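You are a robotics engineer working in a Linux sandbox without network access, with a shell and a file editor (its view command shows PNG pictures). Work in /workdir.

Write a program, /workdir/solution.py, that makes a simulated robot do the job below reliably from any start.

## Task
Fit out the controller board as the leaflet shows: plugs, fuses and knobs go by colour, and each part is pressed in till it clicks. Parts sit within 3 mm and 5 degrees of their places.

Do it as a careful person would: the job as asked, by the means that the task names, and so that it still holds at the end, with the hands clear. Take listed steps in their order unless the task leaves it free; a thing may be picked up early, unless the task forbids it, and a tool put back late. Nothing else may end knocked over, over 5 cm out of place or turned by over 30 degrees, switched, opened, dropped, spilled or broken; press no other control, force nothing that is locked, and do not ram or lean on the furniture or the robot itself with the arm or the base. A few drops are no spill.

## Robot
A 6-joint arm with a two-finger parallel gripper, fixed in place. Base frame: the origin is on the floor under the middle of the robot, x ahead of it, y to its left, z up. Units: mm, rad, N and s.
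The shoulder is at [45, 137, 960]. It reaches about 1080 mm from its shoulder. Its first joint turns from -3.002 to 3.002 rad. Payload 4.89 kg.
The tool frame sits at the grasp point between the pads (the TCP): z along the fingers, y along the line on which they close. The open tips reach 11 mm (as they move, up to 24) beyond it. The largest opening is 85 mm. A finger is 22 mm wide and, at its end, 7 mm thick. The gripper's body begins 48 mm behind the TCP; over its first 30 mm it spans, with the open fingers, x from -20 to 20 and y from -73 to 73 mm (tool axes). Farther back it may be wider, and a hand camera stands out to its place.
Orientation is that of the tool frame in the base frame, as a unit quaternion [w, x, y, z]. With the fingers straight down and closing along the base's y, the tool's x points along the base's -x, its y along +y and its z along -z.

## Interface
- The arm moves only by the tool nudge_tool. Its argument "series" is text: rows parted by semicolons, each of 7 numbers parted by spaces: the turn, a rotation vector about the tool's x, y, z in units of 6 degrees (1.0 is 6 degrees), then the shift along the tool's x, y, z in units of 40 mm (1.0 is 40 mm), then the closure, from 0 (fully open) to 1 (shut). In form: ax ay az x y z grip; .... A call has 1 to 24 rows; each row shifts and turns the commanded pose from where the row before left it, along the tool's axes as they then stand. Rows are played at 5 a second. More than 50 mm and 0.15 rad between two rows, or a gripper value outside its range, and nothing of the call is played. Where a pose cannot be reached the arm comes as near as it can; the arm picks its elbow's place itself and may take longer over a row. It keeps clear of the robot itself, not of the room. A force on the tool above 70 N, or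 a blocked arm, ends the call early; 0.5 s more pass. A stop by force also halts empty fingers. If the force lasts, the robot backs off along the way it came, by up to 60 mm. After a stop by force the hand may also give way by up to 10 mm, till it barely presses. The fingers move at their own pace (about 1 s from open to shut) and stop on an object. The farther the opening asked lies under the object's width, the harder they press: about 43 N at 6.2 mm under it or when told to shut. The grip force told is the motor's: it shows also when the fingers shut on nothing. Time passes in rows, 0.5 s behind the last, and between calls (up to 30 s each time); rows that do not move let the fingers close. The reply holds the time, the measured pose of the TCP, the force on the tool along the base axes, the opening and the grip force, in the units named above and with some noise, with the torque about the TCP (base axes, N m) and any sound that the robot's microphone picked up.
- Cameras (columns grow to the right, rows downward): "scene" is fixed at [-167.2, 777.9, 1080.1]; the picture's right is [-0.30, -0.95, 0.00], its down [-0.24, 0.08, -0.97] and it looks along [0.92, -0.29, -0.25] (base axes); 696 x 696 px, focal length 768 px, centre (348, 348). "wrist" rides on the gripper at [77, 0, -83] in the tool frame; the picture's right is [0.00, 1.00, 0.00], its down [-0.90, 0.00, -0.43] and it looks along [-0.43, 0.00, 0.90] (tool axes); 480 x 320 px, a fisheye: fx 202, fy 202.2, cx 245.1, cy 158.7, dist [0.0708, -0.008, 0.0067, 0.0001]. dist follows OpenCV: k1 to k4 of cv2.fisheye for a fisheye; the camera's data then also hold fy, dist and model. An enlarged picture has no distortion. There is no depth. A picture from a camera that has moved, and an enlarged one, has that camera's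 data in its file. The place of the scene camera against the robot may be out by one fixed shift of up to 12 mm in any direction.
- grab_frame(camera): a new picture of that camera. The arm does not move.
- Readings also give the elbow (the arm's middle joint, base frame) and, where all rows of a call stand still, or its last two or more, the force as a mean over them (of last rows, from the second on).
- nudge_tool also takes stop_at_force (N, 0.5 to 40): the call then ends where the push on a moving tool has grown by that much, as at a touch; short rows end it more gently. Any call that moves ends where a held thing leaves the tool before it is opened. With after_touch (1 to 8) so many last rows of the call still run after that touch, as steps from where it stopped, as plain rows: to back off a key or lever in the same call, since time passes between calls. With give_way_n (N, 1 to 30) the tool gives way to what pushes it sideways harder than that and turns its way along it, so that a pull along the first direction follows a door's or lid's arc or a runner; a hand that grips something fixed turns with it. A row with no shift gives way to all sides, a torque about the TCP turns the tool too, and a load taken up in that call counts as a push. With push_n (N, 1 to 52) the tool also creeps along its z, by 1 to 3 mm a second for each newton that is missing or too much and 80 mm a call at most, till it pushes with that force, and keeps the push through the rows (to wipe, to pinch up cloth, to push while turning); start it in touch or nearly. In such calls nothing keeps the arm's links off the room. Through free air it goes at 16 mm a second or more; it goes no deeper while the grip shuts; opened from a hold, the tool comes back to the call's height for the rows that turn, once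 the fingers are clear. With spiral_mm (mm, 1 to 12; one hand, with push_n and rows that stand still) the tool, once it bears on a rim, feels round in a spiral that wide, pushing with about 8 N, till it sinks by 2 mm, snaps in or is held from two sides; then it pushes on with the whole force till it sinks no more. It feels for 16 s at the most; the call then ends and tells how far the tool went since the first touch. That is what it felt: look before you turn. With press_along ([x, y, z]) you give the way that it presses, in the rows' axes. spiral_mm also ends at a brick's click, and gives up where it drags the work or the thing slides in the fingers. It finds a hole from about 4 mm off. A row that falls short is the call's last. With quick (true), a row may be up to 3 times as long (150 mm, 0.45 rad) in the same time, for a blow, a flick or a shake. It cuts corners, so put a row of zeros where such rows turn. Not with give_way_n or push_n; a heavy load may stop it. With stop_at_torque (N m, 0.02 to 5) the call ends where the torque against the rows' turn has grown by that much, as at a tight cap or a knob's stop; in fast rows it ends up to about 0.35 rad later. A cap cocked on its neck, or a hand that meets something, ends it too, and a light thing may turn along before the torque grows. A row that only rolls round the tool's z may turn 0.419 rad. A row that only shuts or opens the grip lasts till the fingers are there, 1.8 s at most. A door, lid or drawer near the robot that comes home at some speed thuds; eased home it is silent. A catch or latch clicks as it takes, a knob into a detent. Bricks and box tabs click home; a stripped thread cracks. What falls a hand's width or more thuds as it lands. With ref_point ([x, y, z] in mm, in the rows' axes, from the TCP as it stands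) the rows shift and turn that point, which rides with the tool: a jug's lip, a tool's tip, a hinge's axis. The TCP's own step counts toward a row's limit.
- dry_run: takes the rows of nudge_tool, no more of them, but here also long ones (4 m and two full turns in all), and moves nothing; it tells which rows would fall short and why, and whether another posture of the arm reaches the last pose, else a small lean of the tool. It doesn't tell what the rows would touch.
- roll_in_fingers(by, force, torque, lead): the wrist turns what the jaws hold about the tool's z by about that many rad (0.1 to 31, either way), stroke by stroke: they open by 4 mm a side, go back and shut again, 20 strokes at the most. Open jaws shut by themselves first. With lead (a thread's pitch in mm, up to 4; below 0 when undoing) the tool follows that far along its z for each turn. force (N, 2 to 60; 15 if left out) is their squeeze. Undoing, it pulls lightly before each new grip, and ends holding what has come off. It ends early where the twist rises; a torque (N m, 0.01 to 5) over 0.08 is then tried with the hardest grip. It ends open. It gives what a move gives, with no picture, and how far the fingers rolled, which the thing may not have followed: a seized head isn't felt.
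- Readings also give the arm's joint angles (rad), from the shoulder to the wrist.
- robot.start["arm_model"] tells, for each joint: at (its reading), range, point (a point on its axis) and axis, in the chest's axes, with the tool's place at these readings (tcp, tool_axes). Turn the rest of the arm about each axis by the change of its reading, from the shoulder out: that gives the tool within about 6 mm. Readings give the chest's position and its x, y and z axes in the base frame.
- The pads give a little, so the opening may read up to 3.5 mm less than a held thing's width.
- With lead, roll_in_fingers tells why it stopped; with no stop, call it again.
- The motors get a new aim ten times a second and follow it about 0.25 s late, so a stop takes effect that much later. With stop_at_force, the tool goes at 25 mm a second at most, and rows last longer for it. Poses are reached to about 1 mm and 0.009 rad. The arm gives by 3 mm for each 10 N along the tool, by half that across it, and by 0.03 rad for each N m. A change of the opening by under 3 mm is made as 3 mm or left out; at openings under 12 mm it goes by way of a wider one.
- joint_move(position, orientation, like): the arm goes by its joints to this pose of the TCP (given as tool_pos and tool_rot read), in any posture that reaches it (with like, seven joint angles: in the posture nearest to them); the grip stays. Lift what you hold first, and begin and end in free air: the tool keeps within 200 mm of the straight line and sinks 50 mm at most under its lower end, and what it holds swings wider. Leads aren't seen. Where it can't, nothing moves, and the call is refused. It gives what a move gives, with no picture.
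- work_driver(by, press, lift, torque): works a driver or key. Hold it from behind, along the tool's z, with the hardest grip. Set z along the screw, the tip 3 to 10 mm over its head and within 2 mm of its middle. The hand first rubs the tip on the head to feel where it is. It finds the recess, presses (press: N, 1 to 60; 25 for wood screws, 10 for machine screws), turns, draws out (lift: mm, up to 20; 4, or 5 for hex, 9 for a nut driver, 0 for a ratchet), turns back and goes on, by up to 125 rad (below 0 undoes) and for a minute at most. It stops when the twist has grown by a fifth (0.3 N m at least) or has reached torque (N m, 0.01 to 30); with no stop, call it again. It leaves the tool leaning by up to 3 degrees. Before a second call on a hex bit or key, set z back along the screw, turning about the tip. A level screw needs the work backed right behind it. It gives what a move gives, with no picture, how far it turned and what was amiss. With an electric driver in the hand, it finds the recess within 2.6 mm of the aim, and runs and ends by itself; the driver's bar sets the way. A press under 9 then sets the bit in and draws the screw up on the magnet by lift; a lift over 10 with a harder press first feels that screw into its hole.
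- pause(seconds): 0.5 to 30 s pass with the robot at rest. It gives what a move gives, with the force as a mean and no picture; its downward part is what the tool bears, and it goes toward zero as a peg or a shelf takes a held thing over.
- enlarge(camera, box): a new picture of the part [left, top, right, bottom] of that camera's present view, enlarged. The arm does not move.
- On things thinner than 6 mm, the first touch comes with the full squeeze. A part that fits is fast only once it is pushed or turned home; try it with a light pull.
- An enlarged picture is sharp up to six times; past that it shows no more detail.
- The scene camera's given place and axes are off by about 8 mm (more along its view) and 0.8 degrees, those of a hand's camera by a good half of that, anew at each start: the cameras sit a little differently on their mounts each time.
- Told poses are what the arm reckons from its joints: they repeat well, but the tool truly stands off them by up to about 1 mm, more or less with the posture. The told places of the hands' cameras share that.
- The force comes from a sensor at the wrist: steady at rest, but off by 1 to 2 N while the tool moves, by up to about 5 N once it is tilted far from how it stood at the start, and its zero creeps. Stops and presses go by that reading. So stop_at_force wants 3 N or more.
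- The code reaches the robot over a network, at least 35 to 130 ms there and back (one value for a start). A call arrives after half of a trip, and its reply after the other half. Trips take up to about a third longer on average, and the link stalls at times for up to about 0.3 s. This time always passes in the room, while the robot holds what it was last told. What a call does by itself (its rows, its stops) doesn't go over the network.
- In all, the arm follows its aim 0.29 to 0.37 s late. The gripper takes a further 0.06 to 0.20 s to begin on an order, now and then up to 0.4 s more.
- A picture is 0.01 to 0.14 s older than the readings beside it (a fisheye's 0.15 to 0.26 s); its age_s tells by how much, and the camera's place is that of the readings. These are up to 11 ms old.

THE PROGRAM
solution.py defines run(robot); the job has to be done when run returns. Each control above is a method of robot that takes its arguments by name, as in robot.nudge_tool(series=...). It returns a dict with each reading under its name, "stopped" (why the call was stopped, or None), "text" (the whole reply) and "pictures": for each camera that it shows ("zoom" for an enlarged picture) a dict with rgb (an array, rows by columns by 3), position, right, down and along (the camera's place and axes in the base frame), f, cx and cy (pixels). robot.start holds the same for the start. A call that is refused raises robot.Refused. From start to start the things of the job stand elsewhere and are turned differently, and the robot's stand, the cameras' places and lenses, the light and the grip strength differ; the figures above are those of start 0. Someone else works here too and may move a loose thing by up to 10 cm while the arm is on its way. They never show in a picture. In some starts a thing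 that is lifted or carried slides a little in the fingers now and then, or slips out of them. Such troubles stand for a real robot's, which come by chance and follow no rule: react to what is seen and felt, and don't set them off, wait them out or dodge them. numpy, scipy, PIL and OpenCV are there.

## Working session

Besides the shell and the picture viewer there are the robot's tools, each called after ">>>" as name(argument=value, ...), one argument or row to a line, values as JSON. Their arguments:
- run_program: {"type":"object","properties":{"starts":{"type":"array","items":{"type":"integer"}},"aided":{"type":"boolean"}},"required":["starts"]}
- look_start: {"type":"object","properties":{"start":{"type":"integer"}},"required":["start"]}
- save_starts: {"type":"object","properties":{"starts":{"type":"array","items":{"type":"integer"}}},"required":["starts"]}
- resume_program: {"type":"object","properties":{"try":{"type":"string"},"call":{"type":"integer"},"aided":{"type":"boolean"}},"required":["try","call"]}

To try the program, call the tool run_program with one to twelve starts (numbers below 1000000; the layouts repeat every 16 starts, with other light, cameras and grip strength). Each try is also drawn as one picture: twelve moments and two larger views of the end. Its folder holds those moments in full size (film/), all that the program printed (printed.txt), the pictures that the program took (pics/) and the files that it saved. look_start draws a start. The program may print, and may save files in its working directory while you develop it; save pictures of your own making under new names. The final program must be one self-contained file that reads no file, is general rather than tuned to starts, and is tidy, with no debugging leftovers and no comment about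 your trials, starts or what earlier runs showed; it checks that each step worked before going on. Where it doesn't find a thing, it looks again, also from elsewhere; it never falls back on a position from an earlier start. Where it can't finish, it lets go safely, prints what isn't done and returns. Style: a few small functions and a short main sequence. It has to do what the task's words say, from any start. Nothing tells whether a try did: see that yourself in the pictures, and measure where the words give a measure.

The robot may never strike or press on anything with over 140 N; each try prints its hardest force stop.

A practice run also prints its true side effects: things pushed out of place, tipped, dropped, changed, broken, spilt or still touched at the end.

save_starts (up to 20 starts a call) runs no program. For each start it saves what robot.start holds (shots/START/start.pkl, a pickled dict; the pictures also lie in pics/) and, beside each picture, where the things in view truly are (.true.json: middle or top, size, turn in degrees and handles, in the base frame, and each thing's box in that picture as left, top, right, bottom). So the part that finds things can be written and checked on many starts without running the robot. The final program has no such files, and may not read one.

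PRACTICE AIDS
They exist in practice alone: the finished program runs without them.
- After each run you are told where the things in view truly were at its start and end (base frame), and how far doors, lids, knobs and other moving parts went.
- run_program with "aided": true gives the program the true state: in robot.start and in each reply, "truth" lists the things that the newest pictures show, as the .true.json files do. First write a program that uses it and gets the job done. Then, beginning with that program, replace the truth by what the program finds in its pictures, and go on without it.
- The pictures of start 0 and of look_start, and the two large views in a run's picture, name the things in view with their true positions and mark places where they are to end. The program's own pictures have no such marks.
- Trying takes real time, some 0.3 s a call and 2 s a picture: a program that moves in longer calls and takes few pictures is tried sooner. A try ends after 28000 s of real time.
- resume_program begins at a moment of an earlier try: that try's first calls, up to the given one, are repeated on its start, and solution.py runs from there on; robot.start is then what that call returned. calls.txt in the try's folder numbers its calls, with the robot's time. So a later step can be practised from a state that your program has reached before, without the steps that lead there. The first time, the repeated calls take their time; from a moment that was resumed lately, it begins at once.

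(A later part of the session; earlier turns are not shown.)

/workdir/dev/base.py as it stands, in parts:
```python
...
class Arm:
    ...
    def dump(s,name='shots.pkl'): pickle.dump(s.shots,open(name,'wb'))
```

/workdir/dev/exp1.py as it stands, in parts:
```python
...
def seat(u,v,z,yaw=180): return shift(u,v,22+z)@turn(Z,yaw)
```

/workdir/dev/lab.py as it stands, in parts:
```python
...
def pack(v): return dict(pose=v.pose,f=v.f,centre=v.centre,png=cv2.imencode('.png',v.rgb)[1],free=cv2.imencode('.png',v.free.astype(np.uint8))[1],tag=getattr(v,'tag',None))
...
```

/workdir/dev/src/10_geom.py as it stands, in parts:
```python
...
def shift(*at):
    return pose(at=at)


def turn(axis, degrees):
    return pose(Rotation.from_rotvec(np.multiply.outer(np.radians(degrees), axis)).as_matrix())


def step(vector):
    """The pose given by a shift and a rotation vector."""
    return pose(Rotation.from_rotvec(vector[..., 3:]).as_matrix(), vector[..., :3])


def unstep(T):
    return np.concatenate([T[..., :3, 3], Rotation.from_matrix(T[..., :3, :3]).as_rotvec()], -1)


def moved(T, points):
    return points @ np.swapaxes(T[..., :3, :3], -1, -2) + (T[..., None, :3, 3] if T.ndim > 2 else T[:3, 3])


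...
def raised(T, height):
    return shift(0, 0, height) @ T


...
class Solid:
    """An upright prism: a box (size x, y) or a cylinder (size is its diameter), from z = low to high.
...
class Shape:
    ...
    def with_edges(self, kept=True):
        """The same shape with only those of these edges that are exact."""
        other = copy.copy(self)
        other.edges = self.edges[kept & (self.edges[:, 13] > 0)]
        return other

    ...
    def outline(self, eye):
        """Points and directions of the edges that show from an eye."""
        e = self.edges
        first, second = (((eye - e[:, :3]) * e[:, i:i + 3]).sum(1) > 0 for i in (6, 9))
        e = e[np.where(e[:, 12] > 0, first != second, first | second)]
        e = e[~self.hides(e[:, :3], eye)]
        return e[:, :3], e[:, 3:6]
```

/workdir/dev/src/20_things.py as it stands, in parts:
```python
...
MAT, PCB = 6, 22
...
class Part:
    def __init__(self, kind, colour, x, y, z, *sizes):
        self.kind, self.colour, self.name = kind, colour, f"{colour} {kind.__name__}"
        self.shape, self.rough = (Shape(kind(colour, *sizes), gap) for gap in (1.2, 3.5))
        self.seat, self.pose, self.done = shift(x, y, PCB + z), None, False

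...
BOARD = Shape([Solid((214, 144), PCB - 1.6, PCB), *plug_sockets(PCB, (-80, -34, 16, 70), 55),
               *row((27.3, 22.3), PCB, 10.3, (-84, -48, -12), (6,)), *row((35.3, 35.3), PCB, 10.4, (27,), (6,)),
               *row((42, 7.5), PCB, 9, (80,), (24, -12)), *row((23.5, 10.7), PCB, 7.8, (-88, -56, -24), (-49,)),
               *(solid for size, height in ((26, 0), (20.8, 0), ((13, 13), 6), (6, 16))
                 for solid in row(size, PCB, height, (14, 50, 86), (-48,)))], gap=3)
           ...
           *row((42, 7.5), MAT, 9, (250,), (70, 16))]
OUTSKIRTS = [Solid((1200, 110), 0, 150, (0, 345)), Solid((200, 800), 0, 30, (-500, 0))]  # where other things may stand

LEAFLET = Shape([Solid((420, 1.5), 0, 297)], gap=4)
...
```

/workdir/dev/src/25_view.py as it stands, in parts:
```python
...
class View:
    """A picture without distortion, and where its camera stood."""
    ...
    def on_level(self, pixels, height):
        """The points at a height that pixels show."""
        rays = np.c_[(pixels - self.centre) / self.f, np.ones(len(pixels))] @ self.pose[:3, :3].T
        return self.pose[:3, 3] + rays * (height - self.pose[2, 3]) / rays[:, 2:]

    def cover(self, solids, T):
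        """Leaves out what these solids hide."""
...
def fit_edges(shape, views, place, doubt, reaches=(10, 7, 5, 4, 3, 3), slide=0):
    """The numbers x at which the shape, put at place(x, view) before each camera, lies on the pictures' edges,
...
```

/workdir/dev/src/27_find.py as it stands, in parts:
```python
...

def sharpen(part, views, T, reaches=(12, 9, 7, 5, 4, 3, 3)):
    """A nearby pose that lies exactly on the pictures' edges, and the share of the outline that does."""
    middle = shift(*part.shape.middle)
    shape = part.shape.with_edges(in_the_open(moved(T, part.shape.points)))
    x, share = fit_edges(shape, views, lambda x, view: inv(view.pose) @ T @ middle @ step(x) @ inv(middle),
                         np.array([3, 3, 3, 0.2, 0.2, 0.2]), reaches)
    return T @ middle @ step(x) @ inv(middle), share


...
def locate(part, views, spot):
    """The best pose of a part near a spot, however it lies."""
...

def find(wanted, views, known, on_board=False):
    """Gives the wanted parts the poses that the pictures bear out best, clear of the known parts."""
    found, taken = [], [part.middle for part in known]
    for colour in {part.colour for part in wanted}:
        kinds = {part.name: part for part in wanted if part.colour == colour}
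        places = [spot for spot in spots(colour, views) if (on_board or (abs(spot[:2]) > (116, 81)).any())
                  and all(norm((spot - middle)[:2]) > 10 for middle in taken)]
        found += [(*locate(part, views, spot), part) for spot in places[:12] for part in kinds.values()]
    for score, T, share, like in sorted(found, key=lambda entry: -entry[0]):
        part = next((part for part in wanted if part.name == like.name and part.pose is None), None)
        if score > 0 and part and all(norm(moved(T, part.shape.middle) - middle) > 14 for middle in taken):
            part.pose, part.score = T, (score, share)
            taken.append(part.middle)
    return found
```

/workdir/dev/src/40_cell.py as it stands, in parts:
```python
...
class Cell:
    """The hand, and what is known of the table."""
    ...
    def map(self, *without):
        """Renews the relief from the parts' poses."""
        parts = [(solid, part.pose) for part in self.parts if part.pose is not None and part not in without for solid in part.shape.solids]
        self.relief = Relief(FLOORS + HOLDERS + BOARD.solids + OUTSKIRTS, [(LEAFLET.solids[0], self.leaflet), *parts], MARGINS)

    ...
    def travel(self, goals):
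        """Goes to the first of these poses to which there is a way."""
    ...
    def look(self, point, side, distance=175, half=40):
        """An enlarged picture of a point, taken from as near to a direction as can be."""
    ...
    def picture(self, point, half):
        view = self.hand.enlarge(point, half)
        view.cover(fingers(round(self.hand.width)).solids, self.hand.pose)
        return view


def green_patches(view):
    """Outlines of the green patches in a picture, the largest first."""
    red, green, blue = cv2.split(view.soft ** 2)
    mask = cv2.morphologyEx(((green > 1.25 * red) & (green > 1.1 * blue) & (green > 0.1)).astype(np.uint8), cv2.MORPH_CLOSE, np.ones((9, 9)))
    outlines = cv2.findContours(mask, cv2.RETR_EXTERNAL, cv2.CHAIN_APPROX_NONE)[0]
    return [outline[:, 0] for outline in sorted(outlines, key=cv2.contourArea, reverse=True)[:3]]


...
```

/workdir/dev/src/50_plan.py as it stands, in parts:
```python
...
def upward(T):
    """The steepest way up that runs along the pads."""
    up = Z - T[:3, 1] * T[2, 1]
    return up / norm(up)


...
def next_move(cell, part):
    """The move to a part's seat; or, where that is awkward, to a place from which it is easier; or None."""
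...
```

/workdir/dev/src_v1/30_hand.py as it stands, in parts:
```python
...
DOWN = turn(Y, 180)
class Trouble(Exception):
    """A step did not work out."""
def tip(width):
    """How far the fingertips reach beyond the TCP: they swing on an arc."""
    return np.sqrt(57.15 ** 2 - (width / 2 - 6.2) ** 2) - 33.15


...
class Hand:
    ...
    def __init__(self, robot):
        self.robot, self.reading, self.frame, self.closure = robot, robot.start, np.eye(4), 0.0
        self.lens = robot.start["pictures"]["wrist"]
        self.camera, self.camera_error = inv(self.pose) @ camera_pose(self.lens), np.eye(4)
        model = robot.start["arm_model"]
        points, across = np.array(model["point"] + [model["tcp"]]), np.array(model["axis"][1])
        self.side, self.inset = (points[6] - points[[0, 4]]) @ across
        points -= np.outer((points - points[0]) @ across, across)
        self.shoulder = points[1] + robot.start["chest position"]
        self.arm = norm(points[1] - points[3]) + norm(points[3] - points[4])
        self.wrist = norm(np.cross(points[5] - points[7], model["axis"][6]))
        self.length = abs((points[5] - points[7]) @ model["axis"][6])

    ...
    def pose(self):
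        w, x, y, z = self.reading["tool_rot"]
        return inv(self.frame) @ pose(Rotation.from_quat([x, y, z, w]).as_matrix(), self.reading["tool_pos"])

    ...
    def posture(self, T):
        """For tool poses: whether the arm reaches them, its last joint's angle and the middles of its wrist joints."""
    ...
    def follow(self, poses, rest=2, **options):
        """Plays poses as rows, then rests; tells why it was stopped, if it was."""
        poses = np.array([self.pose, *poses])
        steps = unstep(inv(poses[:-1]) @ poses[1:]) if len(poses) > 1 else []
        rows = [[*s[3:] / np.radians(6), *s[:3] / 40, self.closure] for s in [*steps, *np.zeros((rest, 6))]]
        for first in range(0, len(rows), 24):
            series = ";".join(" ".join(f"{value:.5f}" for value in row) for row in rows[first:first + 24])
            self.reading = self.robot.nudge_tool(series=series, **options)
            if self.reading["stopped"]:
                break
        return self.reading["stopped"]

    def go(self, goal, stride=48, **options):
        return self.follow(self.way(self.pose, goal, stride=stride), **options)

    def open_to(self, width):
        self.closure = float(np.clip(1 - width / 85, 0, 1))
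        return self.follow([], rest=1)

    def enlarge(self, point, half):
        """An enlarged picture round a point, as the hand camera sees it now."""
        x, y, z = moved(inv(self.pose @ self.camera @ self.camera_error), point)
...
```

View /tmp/m.png

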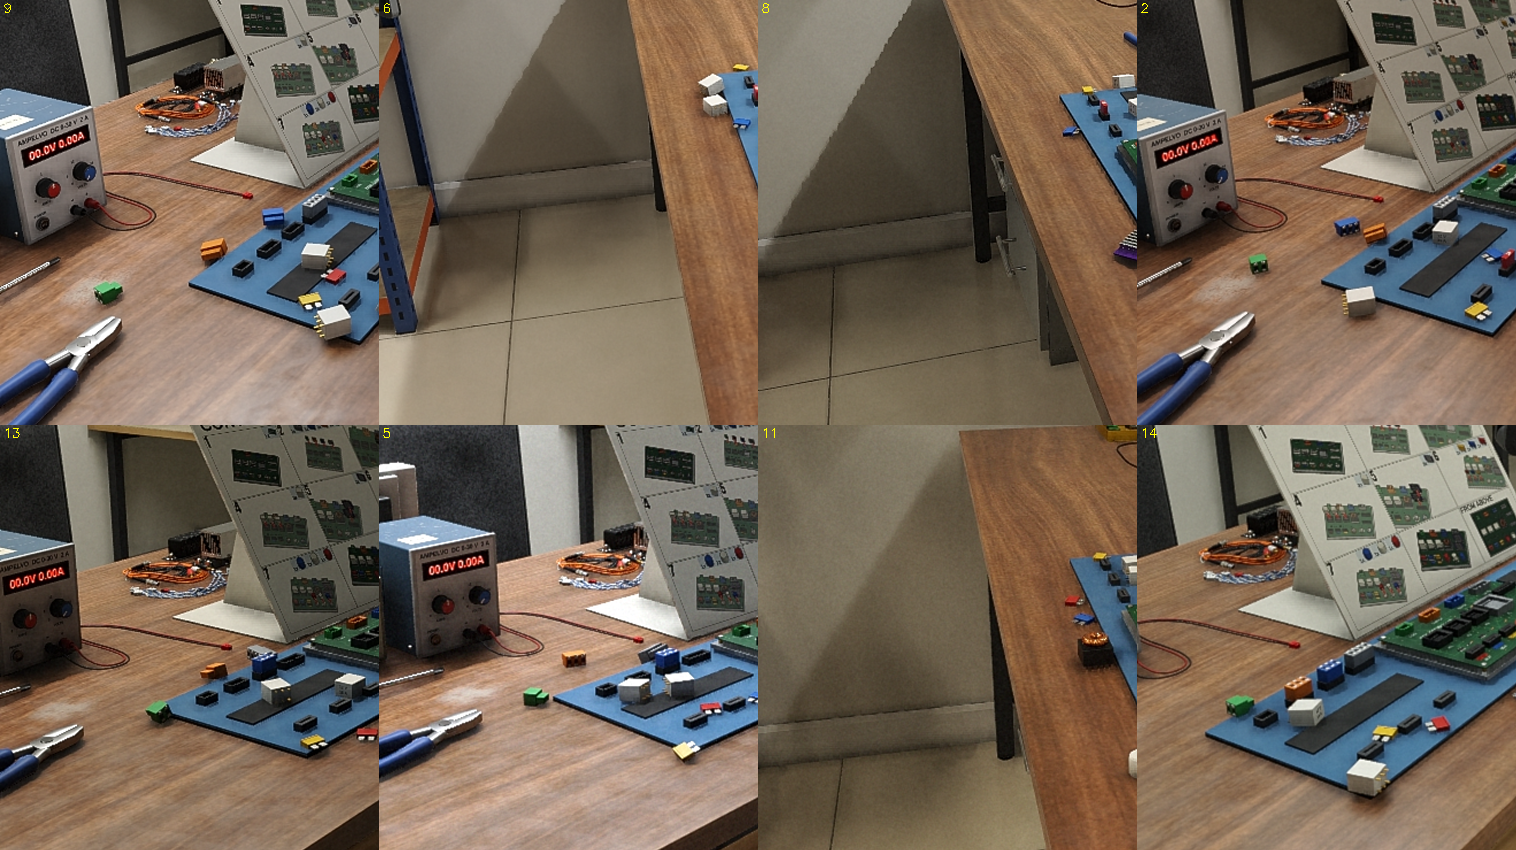

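```bash
cd /workdir/dev; export OMP_NUM_THREADS=1 OPENBLAS_NUM_THREADS=1; python3 - <<'E'
p='src/20_things.py'; s=open(p).read()
s=s.replace("OUTSKIRTS = [Solid((1200, 110), 0, 150, (0, 345)), Solid((200, 800), 0, 30, (-500, 0))]  # where other things may stand","BYSTANDERS = [Solid((1200, 110), 0, 150, (0, 355)), Solid((200, 80), 0, 16, (-498, 102))]  # power supply and pliers")
s=s.replace("self.seat, self.pose, self.done = shift(x, y, PCB + z), None, False","self.seat, self.pose, self.done, self.misses = shift(x, y, PCB + z), None, False, []")
open(p,'w').write(s)
p='src/40_cell.py'; s=open(p).read()
s=s.replace("OUTSKIRTS","BYSTANDERS")
s=s[:s.index('def green_patches')].rstrip()+'\n'
open(p,'w').write(s)
p='src/30_hand.py'; s=open(p).read()
s=s.replace('''        self.closure = float(np.clip(1 - width / 85, 0, 1))
        return self.follow([], rest=1)
''','''        closure = float(np.clip(1 - width / 85, 0, 1))
        if closure != self.closure:
            self.closure = closure
            self.follow([], rest=1)
''')
s=s.replace('''            if self.reading["stopped"]:
                break
''','''            self.clicks += self.reading.get("heard", "").count("snap")
            trace(self, len(rows), options)  # dev
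            if self.reading["stopped"]:
                break
''').replace("self.robot, self.reading, self.frame, self.closure = robot, robot.start, np.eye(4), 0.0","self.robot, self.reading, self.frame, self.closure, self.clicks = robot, robot.start, np.eye(4), 0.0, 0")
open(p,'w').write(s)
p='src/27_find.py'; s=open(p).read()
s=s[:s.index('def find(')]+'''def find(wanted, views, known, on_board):
    """Gives the wanted parts the poses that the pictures bear out best, clear of the known parts."""
    found, taken = [], [part.middle for part in known]
    for colour in dict.fromkeys(part.colour for part in wanted):
        kinds = {part.name: part for part in wanted if part.colour == colour}
        places = [spot for spot in spots(colour, views) if (on_board or (abs(spot[:2]) > (116, 81)).any())
                  and all(norm((spot - middle)[:2]) > 10 for middle in taken)]
        for spot, part in itertools.product(places[:12], kinds.values()):
            score, T, share = locate(part, views, spot)
            if score > 0:
                misses = sum(norm(moved(T, part.shape.middle) - miss) < 12 for miss in part.misses)
                found.append((score * share * 0.2 ** misses, T, part.name))
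    for score, T, name in sorted(found, key=lambda entry: -entry[0]):
        part = next((part for part in wanted if part.name == name and part.pose is None), None)
        if part and all(norm(moved(T, part.shape.middle) - middle) > 14 for middle in taken):
            part.pose = T
            taken.append(part.middle)
            note("found", name, part.middle.round(), round(score))  # dev
'''
s=s.replace('''def sharpen(part, views, T, reaches=(12, 9, 7, 5, 4, 3, 3)):
    """A nearby pose that lies exactly on the pictures' edges, and the share of the outline that does."""''','''def sharpen(part, views, T, doubt=(3, 3, 3, 0.2, 0.2, 0.2)):
    """A nearby pose that lies exactly on the pictures' edges, and the share of the outline that does."""''').replace("np.array([3, 3, 3, 0.2, 0.2, 0.2]), reaches)","np.array(doubt), (12, 9, 7, 5, 4, 3, 3))")
open(p,'w').write(s)
E
cat > src/45_survey.py <<'E'
# ---------------------------------------------------------------- learning where things are

def green_patches(view):
    """Outlines of the green patches in a picture, the largest first."""
    red, green, blue = cv2.split(view.soft ** 2)
    mask = cv2.morphologyEx(((green > 1.25 * red) & (green > 1.1 * blue) & (green > 0.1)).astype(np.uint8), cv2.MORPH_CLOSE, np.ones((9, 9)))
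    outlines = cv2.findContours(mask, cv2.RETR_EXTERNAL, cv2.CHAIN_APPROX_NONE)[0]
    return [outline[:, 0] for outline in sorted(outlines, key=cv2.contourArea, reverse=True)[:3]]


def find_board(hand, height=772):
    """Sets the work frame roughly, from a look down on the green board. height is a first guess."""
    scene = View(hand.robot.start["pictures"]["scene"])
    spots = [scene.on_level(patch, height).mean(0) for patch in green_patches(scene)]
    for spot in spots + [turn(Z, angle)[:3, 0] * 750 + height * Z for angle in (35, 15, 55, -5)]:
        facing = turn(Z, np.degrees(np.arctan2(spot[1], spot[0])))
        above = shift(*spot) @ facing @ shift(-80, 0, 250) @ DOWN
        if not hand.posture(above)[0] or hand.go(above, rest=3):
            continue
        view = hand.enlarge(spot, 100)
        for patch in green_patches(view):
            middle, sides, angle = cv2.minAreaRect(view.on_level(patch, height)[:, :2].astype(np.float32))
            scale = np.sqrt(214 * 144 / max(np.prod(sides), 1))
            if abs(scale - 1) < 0.25 and abs(max(sides) * scale - 214) < 12:
                eye = view.pose[:3, 3]
                frame = shift(*eye + (np.r_[middle, height] - eye) * scale - PCB * Z) @ turn(Z, angle + 90 * (sides[0] < sides[1]))
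                hand.frame = frame @ turn(Z, 180 * (frame[:3, 1] @ facing[:3, 0] < 0))
                return
    raise Trouble("the board was not found")


def toward(bearing, slant):
    return (turn(Z, bearing) @ turn(Y, slant))[:3, 2]


def calibrate(cell):
    """Finds the board's exact pose and the hand camera's true place on the tool from views all round."""
    sights = ((-60, -90, 50), (60, -90, 0), (60, -20, 50), (-60, 0, 20), (0, 70, 30), (60, 130, 30), (-60, 180, 50), (60, 200, 10))
    views = [cell.look((x, 0, PCB), toward(bearing, slant), 220, 70) for x, bearing, slant in sights]

    def board(x):
        return shift(*x[6:9]) @ turn(Z, x[9])

    doubt = np.array([6, 6, 6, 0.01, 0.01, 0.01, 10, 10, 10, 3])
    x, share = fit_edges(BOARD, views, lambda x, view: inv(view.pose @ step(x[:6])) @ board(x), doubt, (8, 8, 6, 4, 3, 3), slide=44)
    cell.hand.frame, cell.hand.camera_error = cell.hand.frame @ board(x), cell.hand.camera_error @ step(x[:6])
    note("calibrate", x[:3], x[3:6] * 1000, share, cell.hand.frame[:3, 3])  # dev
    return share > 0.4


def find_leaflet(cell, views):
    def leaflet(x, along):
        return shift(along + x[0], 119 + x[1], 0) @ turn(Z, x[2]) @ turn(X, -30)

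    views = [view for view in views if view.pose[1, 3] > 0]
    fits = [(*fit_edges(LEAFLET, views, lambda x, view: inv(view.pose) @ leaflet(x, along), np.array([4, 3, 1]), (8, 6, 4, 3)), along)
            for along in range(95, 140, 5)]
    x, share, along = max(fits, key=lambda fit: fit[1])
    cell.leaflet = leaflet(x, along)
    note("leaflet", cell.leaflet[:3, 3], x[2], [round(fit[1], 2) for fit in fits])  # dev


def survey(cell, round_):
    """Looks the whole table over for the loose parts; each round from other places."""
    rows = [[(x, y, 10) for x in np.arange(first, last, 116) + 29 * (round_ % 3)] for y, first, last in
            ((-115, -390, 380), (0, -380 + 58, 380), (105, -390, 380), (195, -360, -100))]
    side = toward(130 * round_, 15 * (round_ > 0))
    views = [cell.look(point, side, 260, 85) for i, points in enumerate(rows) for point in points[::(-1) ** i]]
    keep("survey%d" % round_, views)  # dev
    if round_ == 0:
        find_leaflet(cell, views)
    for view in views:
        view.cover(LEAFLET.solids, cell.leaflet)
    loose = [part for part in cell.parts if not part.done]
    for part in loose:
        part.pose = None
    find(loose, views, [part for part in cell.parts if part.done], round_ > 0)
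    cell.map()


def inspect(cell, part):
    """Looks at a part from close by for its exact pose; tells whether it is there."""
    spot = part.middle
    foot = np.degrees(np.arctan2(-part.pose[1, 2], -part.pose[0, 2])) if part.pose[2, 2] < 0.9 else 180
    views = [cell.look(spot, toward(foot + bearing, slant)) for bearing, slant in ((120, 30), (240, 30), (0, 45))]
    score, T, share = locate(part, views, spot)
    note("inspect", part.name, spot.round(), round(max(score, -999)), round(share, 2), T is not None and unstep(inv(part.pose) @ T))  # dev
    keep("inspect", views, part, T)  # dev
    if score < 150 or share < 0.35:
        return False
    part.pose = T
    return True
E
cat > src/60_act.py <<'E'
# ---------------------------------------------------------------- taking, placing and pressing

def take(cell, move):
    """Grips a part and lifts it."""
    hand, part = cell.hand, move.part
    hand.open_to(move.width + WIDER)
    up = upward(move.start @ move.grip)
    cell.travel([shift(*28 * up) @ move.start @ move.grip])
    view = cell.picture(part.middle, 45)
    seen, share = sharpen(part, [view], move.start, (0.7, 0.7, 0.7, 0.02, 0.02, 0.02))
    note("before", round(share, 2), moved(seen, part.shape.middle) - part.middle)  # dev
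    keep("before", [view], part, seen)  # dev
    if share < 0.3:
        raise Trouble("the part has moved")
    goal = seen @ move.grip
    hand.go(shift(*12 * up) @ goal, stride=5, stop_at_force=6) or hand.go(goal, stride=2.5, stop_at_force=5)
    if norm(hand.pose[:3, 3] - goal[:3, 3]) > 2.5:
        raise Trouble("something is in the fingers' way")
    hand.open_to(0)
    note("gripped", hand.width, unstep(inv(goal) @ hand.pose))  # dev
    if not -3.5 < hand.width - move.width < 1.5:
        raise Trouble("the grip missed")
    move.grip = move.grip @ step(unstep(inv(goal) @ hand.pose) * (1, 0, 1, 0, 1, 0))
    cell.held = move.held
    stopped = hand.go(shift(*16 * up) @ hand.pose, stride=6, rest=0)
    if stopped:
        raise Trouble(stopped)


def sight(cell, move):
    """Looks at the held part over its goal, and corrects grip and goal by what is seen."""
    hand, part = cell.hand, move.part
    expected = hand.pose @ inv(move.grip)
    view = cell.picture(moved(expected, part.shape.middle - 8 * Z), 55)
    across = abs(move.grip[:3, 1]).round()
    free = np.r_[1 - across, across]
    seen, share = sharpen(part, [view], expected, np.where(free, (1, 1, 1, 0.05, 0.05, 0.05), (0.7, 0.7, 0.7, 0.02, 0.02, 0.02)))
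    note("in hand", round(share, 2), unstep(inv(expected) @ seen) * (1, 1, 1, 57, 57, 57))  # dev
    move.grip = inv(seen) @ hand.pose
    keep("hand", [view], part, seen)  # dev
    if not move.fits:
        return move.goal
    view.cover(part.shape.solids, seen)
    for other in cell.parts:
        if other.done:
            view.cover(other.shape.solids, other.pose)
    near = BOARD.with_edges(norm(BOARD.points - part.seat[:3, 3], axis=1) < 45)
    x, share = fit_edges(near, [view], lambda x, view: inv(view.pose) @ shift(*x), np.array([1, 1, 0.5]))
    note("board", round(share, 2), x)  # dev
    keep("board", [view], None, shift(*x))  # dev
    return shift(*x) @ move.goal


def lower(cell, move):
    """Sets the held part into its socket, or down on the table."""
    hand = cell.hand
    cell.travel([raised(move.goal, 18) @ move.grip])
    goal = sight(cell, move) @ move.grip
    hand.go(raised(goal, 10), stride=3, stop_at_force=5)
    note("over", hand.pose[:3, 3] - goal[:3, 3])  # dev
    hand.go(raised(goal, -3.5), stride=1.5, stop_at_force=4)
    note("down", hand.pose[:3, 3] - goal[:3, 3], hand.clicks)  # dev
    if hand.pose[2, 3] - goal[2, 3] > 1.5 and move.fits:
        keep("rim", [cell.picture(move.goal[:3, 3], 55)], move.part, hand.pose @ inv(move.grip))  # dev
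        hand.follow([], rest=3, push_n=7, spiral_mm=3, press_along=list(-hand.pose[2, :3]))
        note("spiral", hand.pose[:3, 3] - goal[:3, 3], hand.clicks, hand.reading["text"][:200])  # dev
    move.part.pose = hand.pose @ inv(move.grip)
    return hand.pose[2, 3] - goal[2, 3] < 1.5


def let_go(cell, width):
    hand = cell.hand
    hand.open_to(width)
    cell.held = np.zeros((0, 3))
    hand.go(shift(*30 * upward(hand.pose)) @ hand.pose, stride=8, rest=0)


def press(cell, part):
    """Presses a part home with the shut fingertips; tells whether it clicked."""
    hand = cell.hand
    hand.open_to(0)
    top = part.seat @ shift(0, 0, part.shape.solids[0].high * 0 + max(solid.high for solid in part.shape.solids) + tip(0)) @ turn(Z, 90) @ DOWN
    cell.travel([raised(top, 14)])
    hand.go(raised(top, -3), stride=2, stop_at_force=4)
    note("touch", hand.pose[:3, 3] - top[:3, 3], hand.clicks)  # dev
    clicks = hand.clicks
    if hand.pose[2, 3] - top[2, 3] < 8:
        hand.go(raised(top, -14), stride=1.5, stop_at_force=30)
        note("pressed", hand.pose[:3, 3] - top[:3, 3], hand.clicks)  # dev
    hand.go(raised(top, 25), stride=10, rest=0)
    return hand.clicks > clicks
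E
cat > src/90_run.py <<'E'
def fit(cell, part):
    for attempt in range(5):
        try:
            if part.pose is None or not inspect(cell, part):
                cell.rounds += 1
                survey(cell, cell.rounds)
                continue
            move = next_move(cell, part)
            note("move", move and (round(move.cost, 2), move.fits, move.width, move.goal[:3, 3].round(), [round(np.degrees(np.arccos(-(T @ move.grip)[2, 2]))) for T in (move.start, move.goal)], round((move.goal @ move.grip)[2, 0], 1)))  # dev
            if move is None:
                return
            take(cell, move)
            clicks = cell.hand.clicks
            lower(cell, move)
            let_go(cell, move.width + LOOSER)
            cell.map()
            if move.fits and (press(cell, part) or cell.hand.clicks > clicks):
                part.pose, part.done = part.seat, True
                cell.map()
                return
        except Trouble as trouble:
            note("TROUBLE", trouble)  # dev
            let_go(cell, max(cell.hand.width + LOOSER, 20))
            cell.map()


def run(robot):
    cell = Cell(robot)
    cell.rounds = 0
    CELL.append(cell)  # dev
    find_board(cell.hand)
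    calibrate(cell) or calibrate(cell)
    survey(cell, 0)
    for part in cell.parts:
        fit(cell, part)
    print("not done:", [part.name for part in cell.parts if not part.done], cell.hand.reading["time_s"], time.process_time())
E
cat >> lab.py <<'E'
CELL=[]; LOG=[None]; KEPT=[0]
def _log(*a):
    if not CELL: return
    if LOG[0] is None: LOG[0]=open('log.txt','w')
    print('%6.1f'%CELL[0].hand.reading['time_s'],*a,file=LOG[0],flush=True)
def note(*a): _log(*a)
def trace(h,n,options):
    r=h.reading; _log('      .',n,{k:v for k,v in options.items() if k!='press_along'} or '',h.pose[:3,3],'F',inv(h.frame)[:3,:3]@r['wrist_force'],'w',h.width,(r['stopped'] or '')[:70],{k:v for k,v in r.items() if k=='heard' or k.startswith('out of')} or '')
def keep(tag,views,part=None,T=None):
    if not CELL: return
    KEPT[0]+=1; c=CELL[0]; _log('      keep',KEPT[0],tag)
    pickle.dump(dict(tag=tag,views=[pack(v) for v in views],part=part and c.parts.index(part),T=T,hand=c.hand.pose,frame=c.hand.frame,leaflet=c.leaflet,poses=[p.pose for p in c.parts],done=[p.done for p in c.parts]),open('k%03d.pkl'%KEPT[0],'wb'))
E
cat > ../solution.py <<'E'
exec(open('/workdir/dev/lab.py').read())
E
python3 t_plan.py 1 2>&1 | grep -E "^9|NONE"; free -m
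```

```text
9 12s grpl 0.78 w22 45/45z (top [-1.   0.2])->[ -52. -150.] grpl 0.61 w16 45/45vx 0s | orpl 0.64 w22 15/29z (top [0.9 0.5])->[ -42. -150.] orpl 0.57 w24 54/34vx 0s | blfu 1.17 w19 1/0z (top [ 0.9 -0.3])->[-102. -150.] blfu 1.38 w19 59/29vx 1s
               total        used        free      shared  buff/cache   available
Mem:            3984         298        3337          13         573        3685
Swap:              0           0           0
```

>>> run_program(
  starts=[0,4],
)

```text
start 0: the program ran to its end; ended at 1163 s after 531 calls; force stops 0; side effects: none; picture: runs/014_start0/film.png
truly, at the start (base frame, mm): green terminal plug middle [547.0, 813.0, 758.0], turned 94.0 degrees; orange terminal plug middle [562.0, 752.0, 763.0], turned -30.0 degrees; blue terminal plug middle [641.0, 721.0, 758.0], turned -62.0 degrees; grey terminal plug middle [625.0, 665.0, 768.0], turned -45.0 degrees; white relay middle [457.0, 608.0, 764.0], turned 94.0 degrees; white relay middle [505.0, 645.0, 764.0], turned 175.0 degrees; white relay middle [692.0, 678.0, 758.0], turned -96.0 degrees; red fuse middle [479.0, 566.0, 753.0], turned -141.0 degrees; blue fuse middle [505.0, 559.0, 759.0], turned 27.0 degrees; yellow fuse middle [360.0, 672.0, 753.0], turned 120.0 degrees; plug-in transformer middle [642.0, 392.0, 765.0], turned 66.0 degrees; purple driver card middle [817.0, 404.0, 763.0], turned 48.0 degrees; purple driver card middle [886.0, 277.0, 763.0], turned 94.0 degrees; red knob middle [846.0, 247.0, 764.0], turned -31.0 degrees; white knob middle [757.0, 355.0, 764.0], turned -45.0 degrees; blue knob middle [794.0, 242.0, 758.0], turned 23.0 degrees
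truly, at the end (base frame, mm): green terminal plug middle [668.0, 612.0, 784.0], turned -44.0 degrees; orange terminal plug middle [697.0, 583.0, 790.0], turned -45.0 degrees; blue terminal plug middle [617.0, 783.0, 757.0], turned -48.0 degrees; grey terminal plug middle [625.0, 665.0, 768.0], turned -45.0 degrees; white relay middle [457.0, 608.0, 764.0], turned 94.0 degrees; white relay middle [505.0, 645.0, 764.0], turned 175.0 degrees; white relay middle [692.0, 678.0, 758.0], turned -96.0 degrees; red fuse middle [479.0, 566.0, 753.0], turned -141.0 degrees; blue fuse middle [505.0, 559.0, 759.0], turned 27.0 degrees; yellow fuse middle [360.0, 672.0, 753.0], turned 120.0 degrees; plug-in transformer middle [642.0, 392.0, 765.0], turned 66.0 degrees; purple driver card middle [817.0, 404.0, 763.0], turned 48.0 degrees; purple driver card middle [886.0, 277.0, 763.0], turned 94.0 degrees; red knob middle [846.0, 247.0, 764.0], turned -31.0 degrees; white knob middle [757.0, 355.0, 764.0], turned -45.0 degrees; blue knob middle [794.0, 242.0, 758.0], turned 23.0 degrees
not done: ['orange plug', 'blue plug', 'grey plug', 'copper transformer', 'white relay', 'white relay', 'white relay', 'purple card', 'purple card', 'red fuse', 'blue fuse', 'yellow fuse', 'red knob', 'white knob', 'blue knob'] 1163.2 263.730984494

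start 4: the program ran to its end; ended at 1532 s after 671 calls; force stops 0; side effects: none; picture: runs/014_start4/film.png
truly, at the start (base frame, mm): green terminal plug middle [489.0, 742.0, 757.0], turned 1.0 degrees; orange terminal plug middle [449.0, 679.0, 763.0], turned -126.0 degrees; blue terminal plug middle [452.0, 625.0, 768.0], turned -45.0 degrees; grey terminal plug middle [528.0, 676.0, 757.0], turned -150.0 degrees; white relay middle [332.0, 628.0, 767.0], turned -21.0 degrees; white relay middle [281.0, 584.0, 764.0], turned 130.0 degrees; white relay middle [398.0, 649.0, 764.0], turned -160.0 degrees; red fuse middle [365.0, 561.0, 759.0], turned 147.0 degrees; blue fuse middle [384.0, 518.0, 767.0], turned -45.0 degrees; yellow fuse middle [306.0, 596.0, 767.0], turned -45.0 degrees; plug-in transformer middle [650.0, 342.0, 770.0], turned -19.0 degrees; purple driver card middle [802.0, 277.0, 763.0], turned 136.0 degrees; purple driver card middle [447.0, 369.0, 757.0], turned 174.0 degrees; red knob middle [650.0, 202.0, 764.0], turned 39.0 degrees; white knob middle [609.0, 275.0, 764.0], turned 38.0 degrees; blue knob middle [660.0, 273.0, 764.0], turned 100.0 degrees
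truly, at the end (base frame, mm): green terminal plug middle [539.0, 528.0, 784.0], turned 135.0 degrees; orange terminal plug middle [563.0, 505.0, 790.0], turned -45.0 degrees; blue terminal plug middle [594.0, 474.0, 784.0], turned -45.0 degrees; grey terminal plug middle [473.0, 304.0, 757.0], turned -105.0 degrees; white relay middle [332.0, 627.0, 767.0], turned -22.0 degrees; white relay middle [281.0, 584.0, 764.0], turned 130.0 degrees; white relay middle [510.0, 443.0, 786.0], turned 105.0 degrees; red fuse middle [365.0, 561.0, 759.0], turned 147.0 degrees; blue fuse middle [384.0, 518.0, 767.0], turned -45.0 degrees; yellow fuse middle [306.0, 596.0, 767.0], turned -45.0 degrees; plug-in transformer middle [568.0, 431.0, 787.0], turned -45.0 degrees; purple driver card middle [802.0, 277.0, 763.0], turned 136.0 degrees; purple driver card middle [447.0, 369.0, 757.0], turned 174.0 degrees; red knob middle [650.0, 202.0, 764.0], turned 39.0 degrees; white knob middle [609.0, 275.0, 764.0], turned 38.0 degrees; blue knob middle [660.0, 273.0, 764.0], turned 100.0 degrees
not done: ['green plug', 'orange plug', 'grey plug', 'white relay', 'white relay', 'white relay', 'purple card', 'purple card', 'red fuse', 'blue fuse', 'yellow fuse', 'red knob', 'white knob', 'blue knob'] 1531.8 282.147568506
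```

```bash
cd /workdir/runs/014_start0; grep -v "      \.\|keep" log.txt | head -60; echo; grep -v "      \.\|keep" ../014_start4/log.txt | grep -v found | head -90
```

```text
  32.7 calibrate [-2.77  1.83 -5.29] [ 5.35 -0.25 -2.13] 0.8007482 [685.79 515.77 750.17]
 100.6 leaflet [125.13 119.46   0.  ] 0.0008175817942929868 [np.float32(0.48), np.float32(0.51), np.float32(0.48), np.float32(0.49), np.float32(0.53), np.float32(0.53), np.float32(0.71), np.float32(0.42), np.float32(0.66)]
 100.6 found purple card [311. -27.  13.] 1884
 100.6 found purple card [172.  14.  14.] 1620
 100.6 found white relay [-218.  -37.   15.] 1062
 100.6 found white relay [-226.  -97.   15.] 1021
 100.6 found grey plug [-148.   62.   18.] 994
 100.6 found white relay [-110.  118.    8.] 918
 100.6 found blue plug [-176.  113.    9.] 908
 100.6 found red knob [304. -77.  14.] 726
 100.6 found orange plug [-254.   79.   13.] 715
 100.6 found blue knob [ 271. -118.    8.] 708
 100.6 found green plug [-307.  112.    8.] 674
 100.6 found white knob [164. -64.  15.] 644
 100.6 found copper transformer [  57. -118.   18.] 593
 100.6 found red fuse [-181. -111.    3.] 560
 100.6 found blue fuse [-158.  -98.    9.] 547
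 100.6 found yellow fuse [-340. -120.    3.] 542
 144.4 inspect green plug [-307.  112.    8.] 903 0.82 [-0.14  0.25 -0.31 -0.01 -0.    0.02]
 144.4 move (np.float64(0.29), np.False_, 16, array([ -50., -139.,    9.]), [22, 30], np.float64(0.5))
 153.9 before 0.91 [-0.37 -0.26 -0.2 ]
 159.5 gripped 16.5 [-0.06  0.27 -0.71 -0.    0.    0.01]
 168.7 in hand 0.87 [ 0.45  0.38  0.45 -0.4   0.02 -0.04]
 170.8 over [ 0.04  0.07 10.03]
 173.8 down [ 0.32 -0.08 -1.37] 0
 192.4 inspect green plug [ -50. -150.    7.] 931 0.77 [ 0.03 -0.46  0.15 -0.   -0.   -0.  ]
 192.4 move (np.float64(0.56), np.True_, 16, array([-80.,  55.,  25.]), [55, 35], np.float64(-0.6))
 208.4 before 0.85 [0.55 0.16 0.07]
 213.9 gripped 15.9 [ 0.07 -0.31  0.41  0.    0.    0.  ]
 223.2 in hand 0.91 [-0.34 -0.02  0.22 -0.82  0.14  0.05]
 223.2 board 0.83 [-0.11 -0.07  0.02]
 225.1 over [1.04 0.34 9.23]
 227.0 down [-0.02 -0.02  5.23] 0
 244.5 spiral [ 0.12 -5.11  1.93] 0 time_s: 244.5
tool_pos: [650.5, 594.0, 808.1]
tool_rot: [0.279, -0.369, 0.88, 0.111]
wrist_force: [2.7, 5.2, 5.0]
mean force: [0.96, 1.38, 6.87]
wrist_torque: [-0.03, 0.13, -0.01]
gripper_width: 15.9

 255.3 touch [ 0.58 -0.31 -2.34] 0
 258.1 pressed [ 0.65 -0.24 -7.24] 0
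 274.8 inspect green plug [-80.  50.  38.] 476 0.34 [ 3.25 10.17  8.36  1.27 -0.12 -0.19]
 339.9 found purple card [311. -27.  13.] 1832
 339.9 found purple card [172.  14.  13.] 1715
 339.9 found white relay [-226.  -97.   15.] 1077
 339.9 found white relay [-219.  -37.   15.] 1065
 339.9 found white relay [-110.  119.    9.] 1063
 339.9 found blue plug [-176.  113.    8.] 932
 339.9 found orange plug [-254.   79.   14.] 833
 339.9 found red knob [304. -77.  14.] 783
 339.9 found copper transformer [  57. -118.   17.] 762
 339.9 found blue knob [ 271. -117.    8.] 672
 339.9 found white knob [164. -64.  15.] 585
 339.9 found yellow fuse [-341. -120.    4.] 565
 339.9 found blue fuse [-158.  -98.    9.] 553
 339.9 found red fuse [-182. -111.    3.] 494
 339.9 found grey plug [26.  9. 37.] 323
 339.9 found green plug [-82.  49.  37.] 275

  31.6 calibrate [ 3.41 -0.59 -2.85] [-0.69 -6.96 -0.77] 0.8200752 [544.31 445.32 750.38]
 101.5 leaflet [125.63 119.68   0.  ] 0.01608654176142984 [np.float32(0.48), np.float32(0.52), np.float32(0.52), np.float32(0.51), np.float32(0.58), np.float32(0.58), np.float32(0.8), np.float32(0.69), np.float32(0.77)]
 144.2 inspect green plug [-248.  171.    7.] 899 0.74 [-0.27 -0.14  0.04  0.02  0.01  0.01]
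 144.2 move (np.float64(0.58), np.True_, 16, array([-80.,  55.,  25.]), [44, 45], np.float64(-0.7))
 159.6 before 0.91 [-0.32  0.72 -0.02]
 165.2 gripped 16.4 [ 0.61  0.42 -0.34 -0.   -0.    0.  ]
 173.7 in hand 0.92 [-0.2   0.17 -0.04  0.39  0.04 -0.01]
 173.7 board 0.83 [-0.01 -0.12 -0.31]
 175.7 over [-0.35  0.72  9.4 ]
 177.3 down [-0.63  0.15  6.1 ] 0
 195.0 spiral [ 0.36 -4.8   1.5 ] 0 time_s: 195.0
tool_pos: [506.8, 520.7, 803.8]
tool_rot: [0.364, -0.352, 0.846, 0.166]
wrist_force: [-4.7, -3.7, 6.7]
mean force: [0.48, -1.07, 5.42]
wrist_torque: [0.17, -0.02, -0.1]
gripper_width: 16
 205.8 touch [ 0.04  0.07 -3.24] 0
 208.5 pressed [ 0.11  1.27 -6.94] 0
 223.9 inspect green plug [-80.  50.  38.] 949 0.82 [ 0.72 -0.62  8.57 -0.03 -2.49 -1.89]
 223.9 move (np.float64(0.19), np.False_, 16, array([ -73., -145.,    9.]), [2, 15], np.float64(0.3))
 234.1 before 0.76 [-0.06 -0.06 -0.03]
 239.7 gripped 16.4 [-0.25 -0.11 -0.4   0.    0.   -0.01]
 245.2 in hand 0.85 [-0.28  0.9  -0.25  1.3  -0.09  0.02]
 247.2 over [ 0.4   0.08 10.55]
 249.9 down [ 0.4  -0.06 -1.35] 0
 267.8 inspect green plug [ -82. -150.    7.] 947 0.62 [ 0.33 -1.51  0.04 -0.02  0.   -0.01]
 267.8 move (np.float64(0.5), np.True_, 16, array([-80.,  55.,  25.]), [64, 25], np.float64(-0.4))
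 284.0 before 0.81 [ 0.58 -0.05  0.27]
 289.9 gripped 16.4 [-0.32  0.53  0.22  0.    0.   -0.  ]
 298.5 in hand 0.91 [-0.06  0.12  0.65  0.45 -0.18 -0.05]
 298.5 board 0.85 [-0.31 -0.07 -0.15]
 300.7 over [0.35 0.07 9.86]
 302.6 down [0.28 0.57 5.56] 0
 320.1 spiral [-0.08 -1.91  4.46] 0 time_s: 320.1
tool_pos: [512.4, 527.3, 810.7]
tool_rot: [0.21, -0.375, 0.898, 0.096]
wrist_force: [5.5, 4.2, 5.9]
mean force: [-0.09, 1.21, 5.51]
wrist_torque: [0.18, -0.26, -0.15]
gripper_width: 16.4
 330.7 touch [ 0.32  0.07 -2.44] 0
 333.5 pressed [ -1.87   0.57 -10.64] 0
 348.8 inspect green plug [-81.  54.  41.] 460 0.32 [-2.85  4.54  5.76  0.97  0.89  1.41]
 459.0 inspect green plug [-80.  59.  37.] 418 0.36 [-3.71 -2.02  9.68 -2.71  0.55 -0.08]
 459.0 move (np.float64(0.23), np.True_, 16, array([-80.,  55.,  25.]), [48, 30], np.float64(0.5))
 466.4 before 0.18 [-0.25 -0.19 -0.61]
 466.4 TROUBLE the part has moved
 489.3 inspect orange plug [-232.   98.   13.] 1008 0.79 [ 0.21 -0.4   0.36 -0.01 -0.01 -0.01]
 489.3 move (np.float64(0.48), np.True_, 24, array([-34.,  55.,  25.]), [45, 45], np.float64(0.7))
 500.1 before 0.93 [0.15 0.39 0.04]
 505.7 gripped 23.9 [-0.27 -0.63  0.03 -0.    0.   -0.01]
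 514.0 in hand 0.94 [-0.66  0.59  0.18  2.18 -0.31  0.08]
 514.0 board 0.85 [0.43 0.15 0.09]
 515.9 over [-0.02  0.02  9.61]
 517.1 down [-0.02 -0.41  9.21] 0
 534.8 spiral [-0.3  -4.51  4.01] 0 time_s: 534.8
tool_pos: [539.3, 489.4, 805.6]
tool_rot: [-0.151, 0.837, 0.35, 0.392]
wrist_force: [-2.8, -0.4, 6.2]
mean force: [-0.72, -0.83, 5.59]
wrist_torque: [0.17, -0.07, -0.13]
gripper_width: 2
 551.6 touch [-0.14 -0.5  -2.84] 0
 554.4 pressed [ -0.28   0.06 -14.04] 0
 570.4 inspect orange plug [-34.  51.  41.] 340 0.35 [ 2.61 -4.8   1.9  -0.14  1.93  2.23]
 683.0 inspect orange plug [-37.  31.  29.] 1225 0.79 [-0.02 -0.38 -0.03 -0.    0.01  0.01]
 683.0 move (np.float64(0.41), np.False_, 24, array([  50., -150.,    2.]), [44, 45], np.float64(0.7))
 695.8 before 0.64 [-0.17 -0.05 -0.3 ]
 701.5 gripped 23.9 [ 0.07 -0.2  -0.03 -0.   -0.    0.01]
 707.3 in hand 0.99 [ 0.08 -0.16  0.25  0.39  0.09  0.32]
 709.2 over [-0.18 -0.11 10.51]
 712.1 down [-0.47 -0.25 -1.29] 0
 735.3 inspect orange plug [  49. -150.   12.] 869 0.68 [ 0.55  0.02 -0.65 -0.   -0.    0.  ]
 735.3 move (np.float64(0.18), np.True_, 14, array([-34.,  55.,  25.]), [20, 20], np.float64(0.3))
 743.7 before 0.9 [-0.29  0.34  0.02]
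 749.4 gripped 13.9 [ 0.46  0.13 -0.15 -0.    0.   -0.  ]
 753.9 in hand 0.9 [-0.36  0.09 -0.25  0.04  0.17 -0.15]
 753.9 board 0.95 [-0.59  0.3  -0.3 ]
 755.8 over [-0.04 -0.26 10.25]
 757.9 down [0.46 0.09 4.75] 0
 764.9 spiral [ 0.67 -0.26  4.35] 0 time_s: 764.9
tool_pos: [563.1, 504.3, 816.2]
tool_rot: [-0.164, 0.371, 0.911, 0.073]
wrist_force: [0.3, 1.7, 1.0]
mean force: [-0.47, 0.83, 5.97]
wrist_torque: [-0.1, -0.05, 0.0]
gripper_width: 13.9

 775.9 touch [-0.14  0.77  5.96] 0
```

```bash
cd /workdir/runs/014_start4; grep -v "      \.\|keep\|found\|^[a-z]" log.txt | sed 's/np.float64//g; s/np\.//g; s/array//g' | awk '$1>740' | head -90; sed -n '/ 753.9 board/,/ 790/p' log.txt | grep "  \. " | head -12
```

```text
 743.7 before 0.9 [-0.29  0.34  0.02]
 749.4 gripped 13.9 [ 0.46  0.13 -0.15 -0.    0.   -0.  ]
 753.9 in hand 0.9 [-0.36  0.09 -0.25  0.04  0.17 -0.15]
 753.9 board 0.95 [-0.59  0.3  -0.3 ]
 755.8 over [-0.04 -0.26 10.25]
 757.9 down [0.46 0.09 4.75] 0
 764.9 spiral [ 0.67 -0.26  4.35] 0 time_s: 764.9
 775.9 touch [-0.14  0.77  5.96] 0
 779.2 pressed [ 0.07 -0.01  5.96] 0
 794.8 inspect orange plug [-34.  55.  40.] 485 0.75 [-1.32 -0.54 -1.75 -0.01  0.31  0.01]
 794.8 move ((0.19), True_, 14, ([-34.,  55.,  25.]), [12, 30], (0.5))
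 802.3 before 0.87 [0.1  0.05 0.28]
 808.0 gripped 13.9 [ 0.56 -0.02  0.31 -0.   -0.   -0.01]
 817.7 in hand 0.92 [-0.25 -0.14 -0.13  0.   -0.96  0.12]
 817.7 board 0.87 [-0.31  0.35  0.03]
 819.6 over [ 0.07 -0.27 10.44]
 821.7 down [0.92 0.58 5.14] 0
 827.9 spiral [-0.71  0.51  5.24] 0 time_s: 827.9
 839.9 touch [0.   0.63 9.56] 0
 857.4 inspect blue plug [-192.   62.   18.] 681 0.66 [-0.06  0.03 -0.29 -0.01  0.    0.  ]
 857.4 move ((0.18), True_, 24, ([16., 55., 25.]), [15, 15], (0.3))
 864.6 before 0.87 [-0.55 -0.01  0.2 ]
 870.2 gripped 23.6 [ 0.01 -0.27 -0.68  0.   -0.   -0.  ]
 874.6 in hand 0.82 [ 0.1  -0.18 -0.21  1.19 -0.2  -0.19]
 874.6 board 0.82 [-0.4   0.21  0.11]
 876.5 over [ 0.16 -0.1   9.23]
 878.3 down [ 0.09 -0.45  4.73] 0
 885.0 spiral [-0.55 -1.51  3.13] 0 time_s: 885.0
 893.7 touch [0.28 0.69 5.56] 0
 897.7 pressed [ 0.63  0.76 -0.44] 1
 915.3 inspect grey plug [25.  1. 41.] 603 0.33 [-3.86  1.48  2.81 -0.03 -0.15  3.13]
1025.7 inspect grey plug [-174.  152.    7.] 1343 0.74 [ 0.46 -0.07 -0.54  0.02 -0.   -0.01]
1025.7 move ((0.49), True_, 31, ([70., 55., 25.]), [35, 55], (0.8))
1037.1 before 0.76 [-0.08  0.28 -0.18]
1042.7 gripped 31.3 [ 0.16 -0.64 -0.13  0.    0.   -0.  ]
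1050.8 in hand 0.87 [-0.47 -0.28  0.4  -0.77 -0.21  0.07]
1050.8 board 0.96 [0.22 0.49 0.04]
1053.0 over [0.11 0.44 9.43]
1054.6 down [0.46 0.23 5.73] 1
1067.6 spiral [-0.67 -7.55  2.23] 1 time_s: 1067.6
1084.7 touch [-0.27  0.12 -3.24] 1
1087.4 pressed [ 0.09  1.89 -6.84] 1
1105.5 inspect grey plug [69. 48. 38.] 1245 0.63 [-0.87 -3.21  7.18  0.02  2.5   1.89]
1105.5 move ((0.23), False_, 31, ([  59., -145.,    9.]), [28, 45], (0.7))
1112.7 before 0.71 [-0.28  0.22  0.1 ]
1118.8 gripped 31.6 [-0.4  -0.26 -0.19  0.    0.01  0.  ]
1124.9 in hand 0.88 [-0.21  0.05 -0.19 -0.93 -0.31  0.01]
1126.8 over [-0.14  0.46 10.18]
1129.6 down [-0.14  0.32 -1.12] 1
1147.5 inspect grey plug [  50. -150.    8.] 1243 0.57 [ 0.03 -1.58 -0.01 -0.02  0.01  0.01]
1147.5 move ((0.39), True_, 31, ([70., 55., 25.]), [48, 40], (0.6))
1157.9 before 0.76 [0.29 0.04 0.39]
1163.6 gripped 31.6 [ 0.34 -0.08 -0.1  -0.    0.   -0.  ]
1172.1 in hand 0.97 [-0.69 -0.1   0.68  0.54 -0.3   0.2 ]
1172.1 board 0.83 [0.26 0.24 0.05]
1174.0 over [ 0.11  0.66 10.13]
1175.8 down [ 0.11 -0.19  6.53] 1
1193.5 spiral [ 0.46 -6.34  1.13] 1 time_s: 1193.5
1209.5 touch [ 0.44 -0.16 -3.54] 1
1212.1 pressed [ 0.09  1.75 -6.94] 1
1230.2 inspect grey plug [70. 49. 38.] 1272 0.72 [ 0.65 -2.06  8.02  0.05  2.46  1.88]
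1230.2 move ((0.23), False_, 31, ([  59., -145.,    9.]), [28, 45], (0.7))
1237.4 before 0.68 [ 0.04  0.18 -0.02]
1243.1 gripped 31.6 [ 0.12 -0.4  -0.   -0.   -0.   -0.01]
1249.0 in hand 0.85 [ 0.02  0.17 -0.06 -0.48 -0.3   0.05]
1251.0 over [ 0.29 -0.05 10.05]
1253.9 down [ 0.15 -0.19 -1.45] 1
1269.8 inspect copper transformer [148.   3.  22.] 719 0.81 [ 0.36  0.44 -0.37  0.02 -0.01 -1.58]
1269.8 move ((0.18), True_, 30, ([27.,  6., 24.]), [10, 10], (0.2))
1279.8 before 0.9 [ 0.02 -0.33 -0.07]
1285.4 gripped 30.1 [ 0.23 -0.26  0.05  0.01  0.   -0.  ]
1289.6 in hand 0.83 [-0.55 -0.05 -0.39  1.96  0.24  0.02]
1289.6 board 0.78 [-0.33  0.16  0.12]
1291.5 over [-0.4  -0.45 10.05]
1293.4 down [-0.11 -0.45  6.05] 1
1302.6 spiral [-1.24 -0.59  3.05] 1 time_s: 1302.6
1312.4 touch [0.02 0.62 1.76] 1
1315.8 pressed [0.23 0.69 0.36] 2
1334.5 inspect white relay [-247.   41.   15.] 1183 0.83 [ 0.27 -0.4  -0.37 -0.01 -0.   -0.01]
1334.5 move ((0.63), True_, 22, ([-12.,   6.,  24.]), [30, 60], (0.9))
1348.2 before 0.96 [-0.47  0.08 -0.38]
1353.8 gripped 22.0 [ 0.45 -0.06 -0.44 -0.    0.    0.  ]
1360.8 in hand 0.99 [-0.31  1.68 -0.76  2.86 -0.2   0.06]
1360.8 board 0.66 [0.17 0.41 0.03]
1362.9 over [-0.91  0.13  9.8 ]
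1364.8 down [ 0.15 -0.09  4.8 ] 2
1382.3 spiral [-2.54 -5.32  2.8 ] 2 time_s: 1382.3
1386.6 TROUBLE there is no way there
1391.7 TROUBLE there is no way there
1394.4 TROUBLE there is no way there
 755.8       . 5 {'stop_at_force': 5} [-29.12  54.99  71.72] F [-1.13  1.41 -0.6 ] w 13.9  
 757.9       . 12 {'stop_at_force': 4} [-28.62  55.35  66.22] F [-0.71  0.85  0.2 ] w 13.9 stopped in row 7: the force on the tool changed by as much as was aske 
 764.9       . 3 {'push_n': 7, 'spiral_mm': 3} [-28.41  54.99  65.82] F [-0.99  1.41  1.  ] w 13.9 stopped in row 3: it sank and bears again, or is held from two sides;  
 766.0       . 1  [-28.62  54.64  65.12] F [-0.71  0.85 -0.2 ] w 18.9  
 767.5       . 4  [-28.62  54.5   95.02] F [-0.92  0.21 -1.1 ] w 18.9  
 769.0       . 1  [-28.62  54.64  95.02] F [-0.85  0.42 -1.1 ] w 0.0  
 773.8       . 20  [-34.14  55.21  82.62] F [-1.06  0.92 -0.4 ] w 0.0  
 775.9       . 11 {'stop_at_force': 4} [-34.14  55.77  74.32] F [-0.35  1.63  0.7 ] w 0.0 stopped in row 7: the force on the tool changed by as much as was aske 
 779.2       . 16 {'stop_at_force': 30} [-33.93  54.99  74.32] F [-1.27  1.27  4.  ] w 0.0 stopped in row 13: the force on the tool changed by as much as was ask 
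 780.4       . 2  [-33.93  54.85  92.42] F [-0.71  0.57 -1.  ] w 0.0  
 782.5       . 1  [-33.93  54.85  92.32] F [-0.78  0.35 -1.  ] w 85.2  
 785.0       . 8  [-14.48  63.97 120.12] F [-0.92  0.5  -0.5 ] w 85.2  
```

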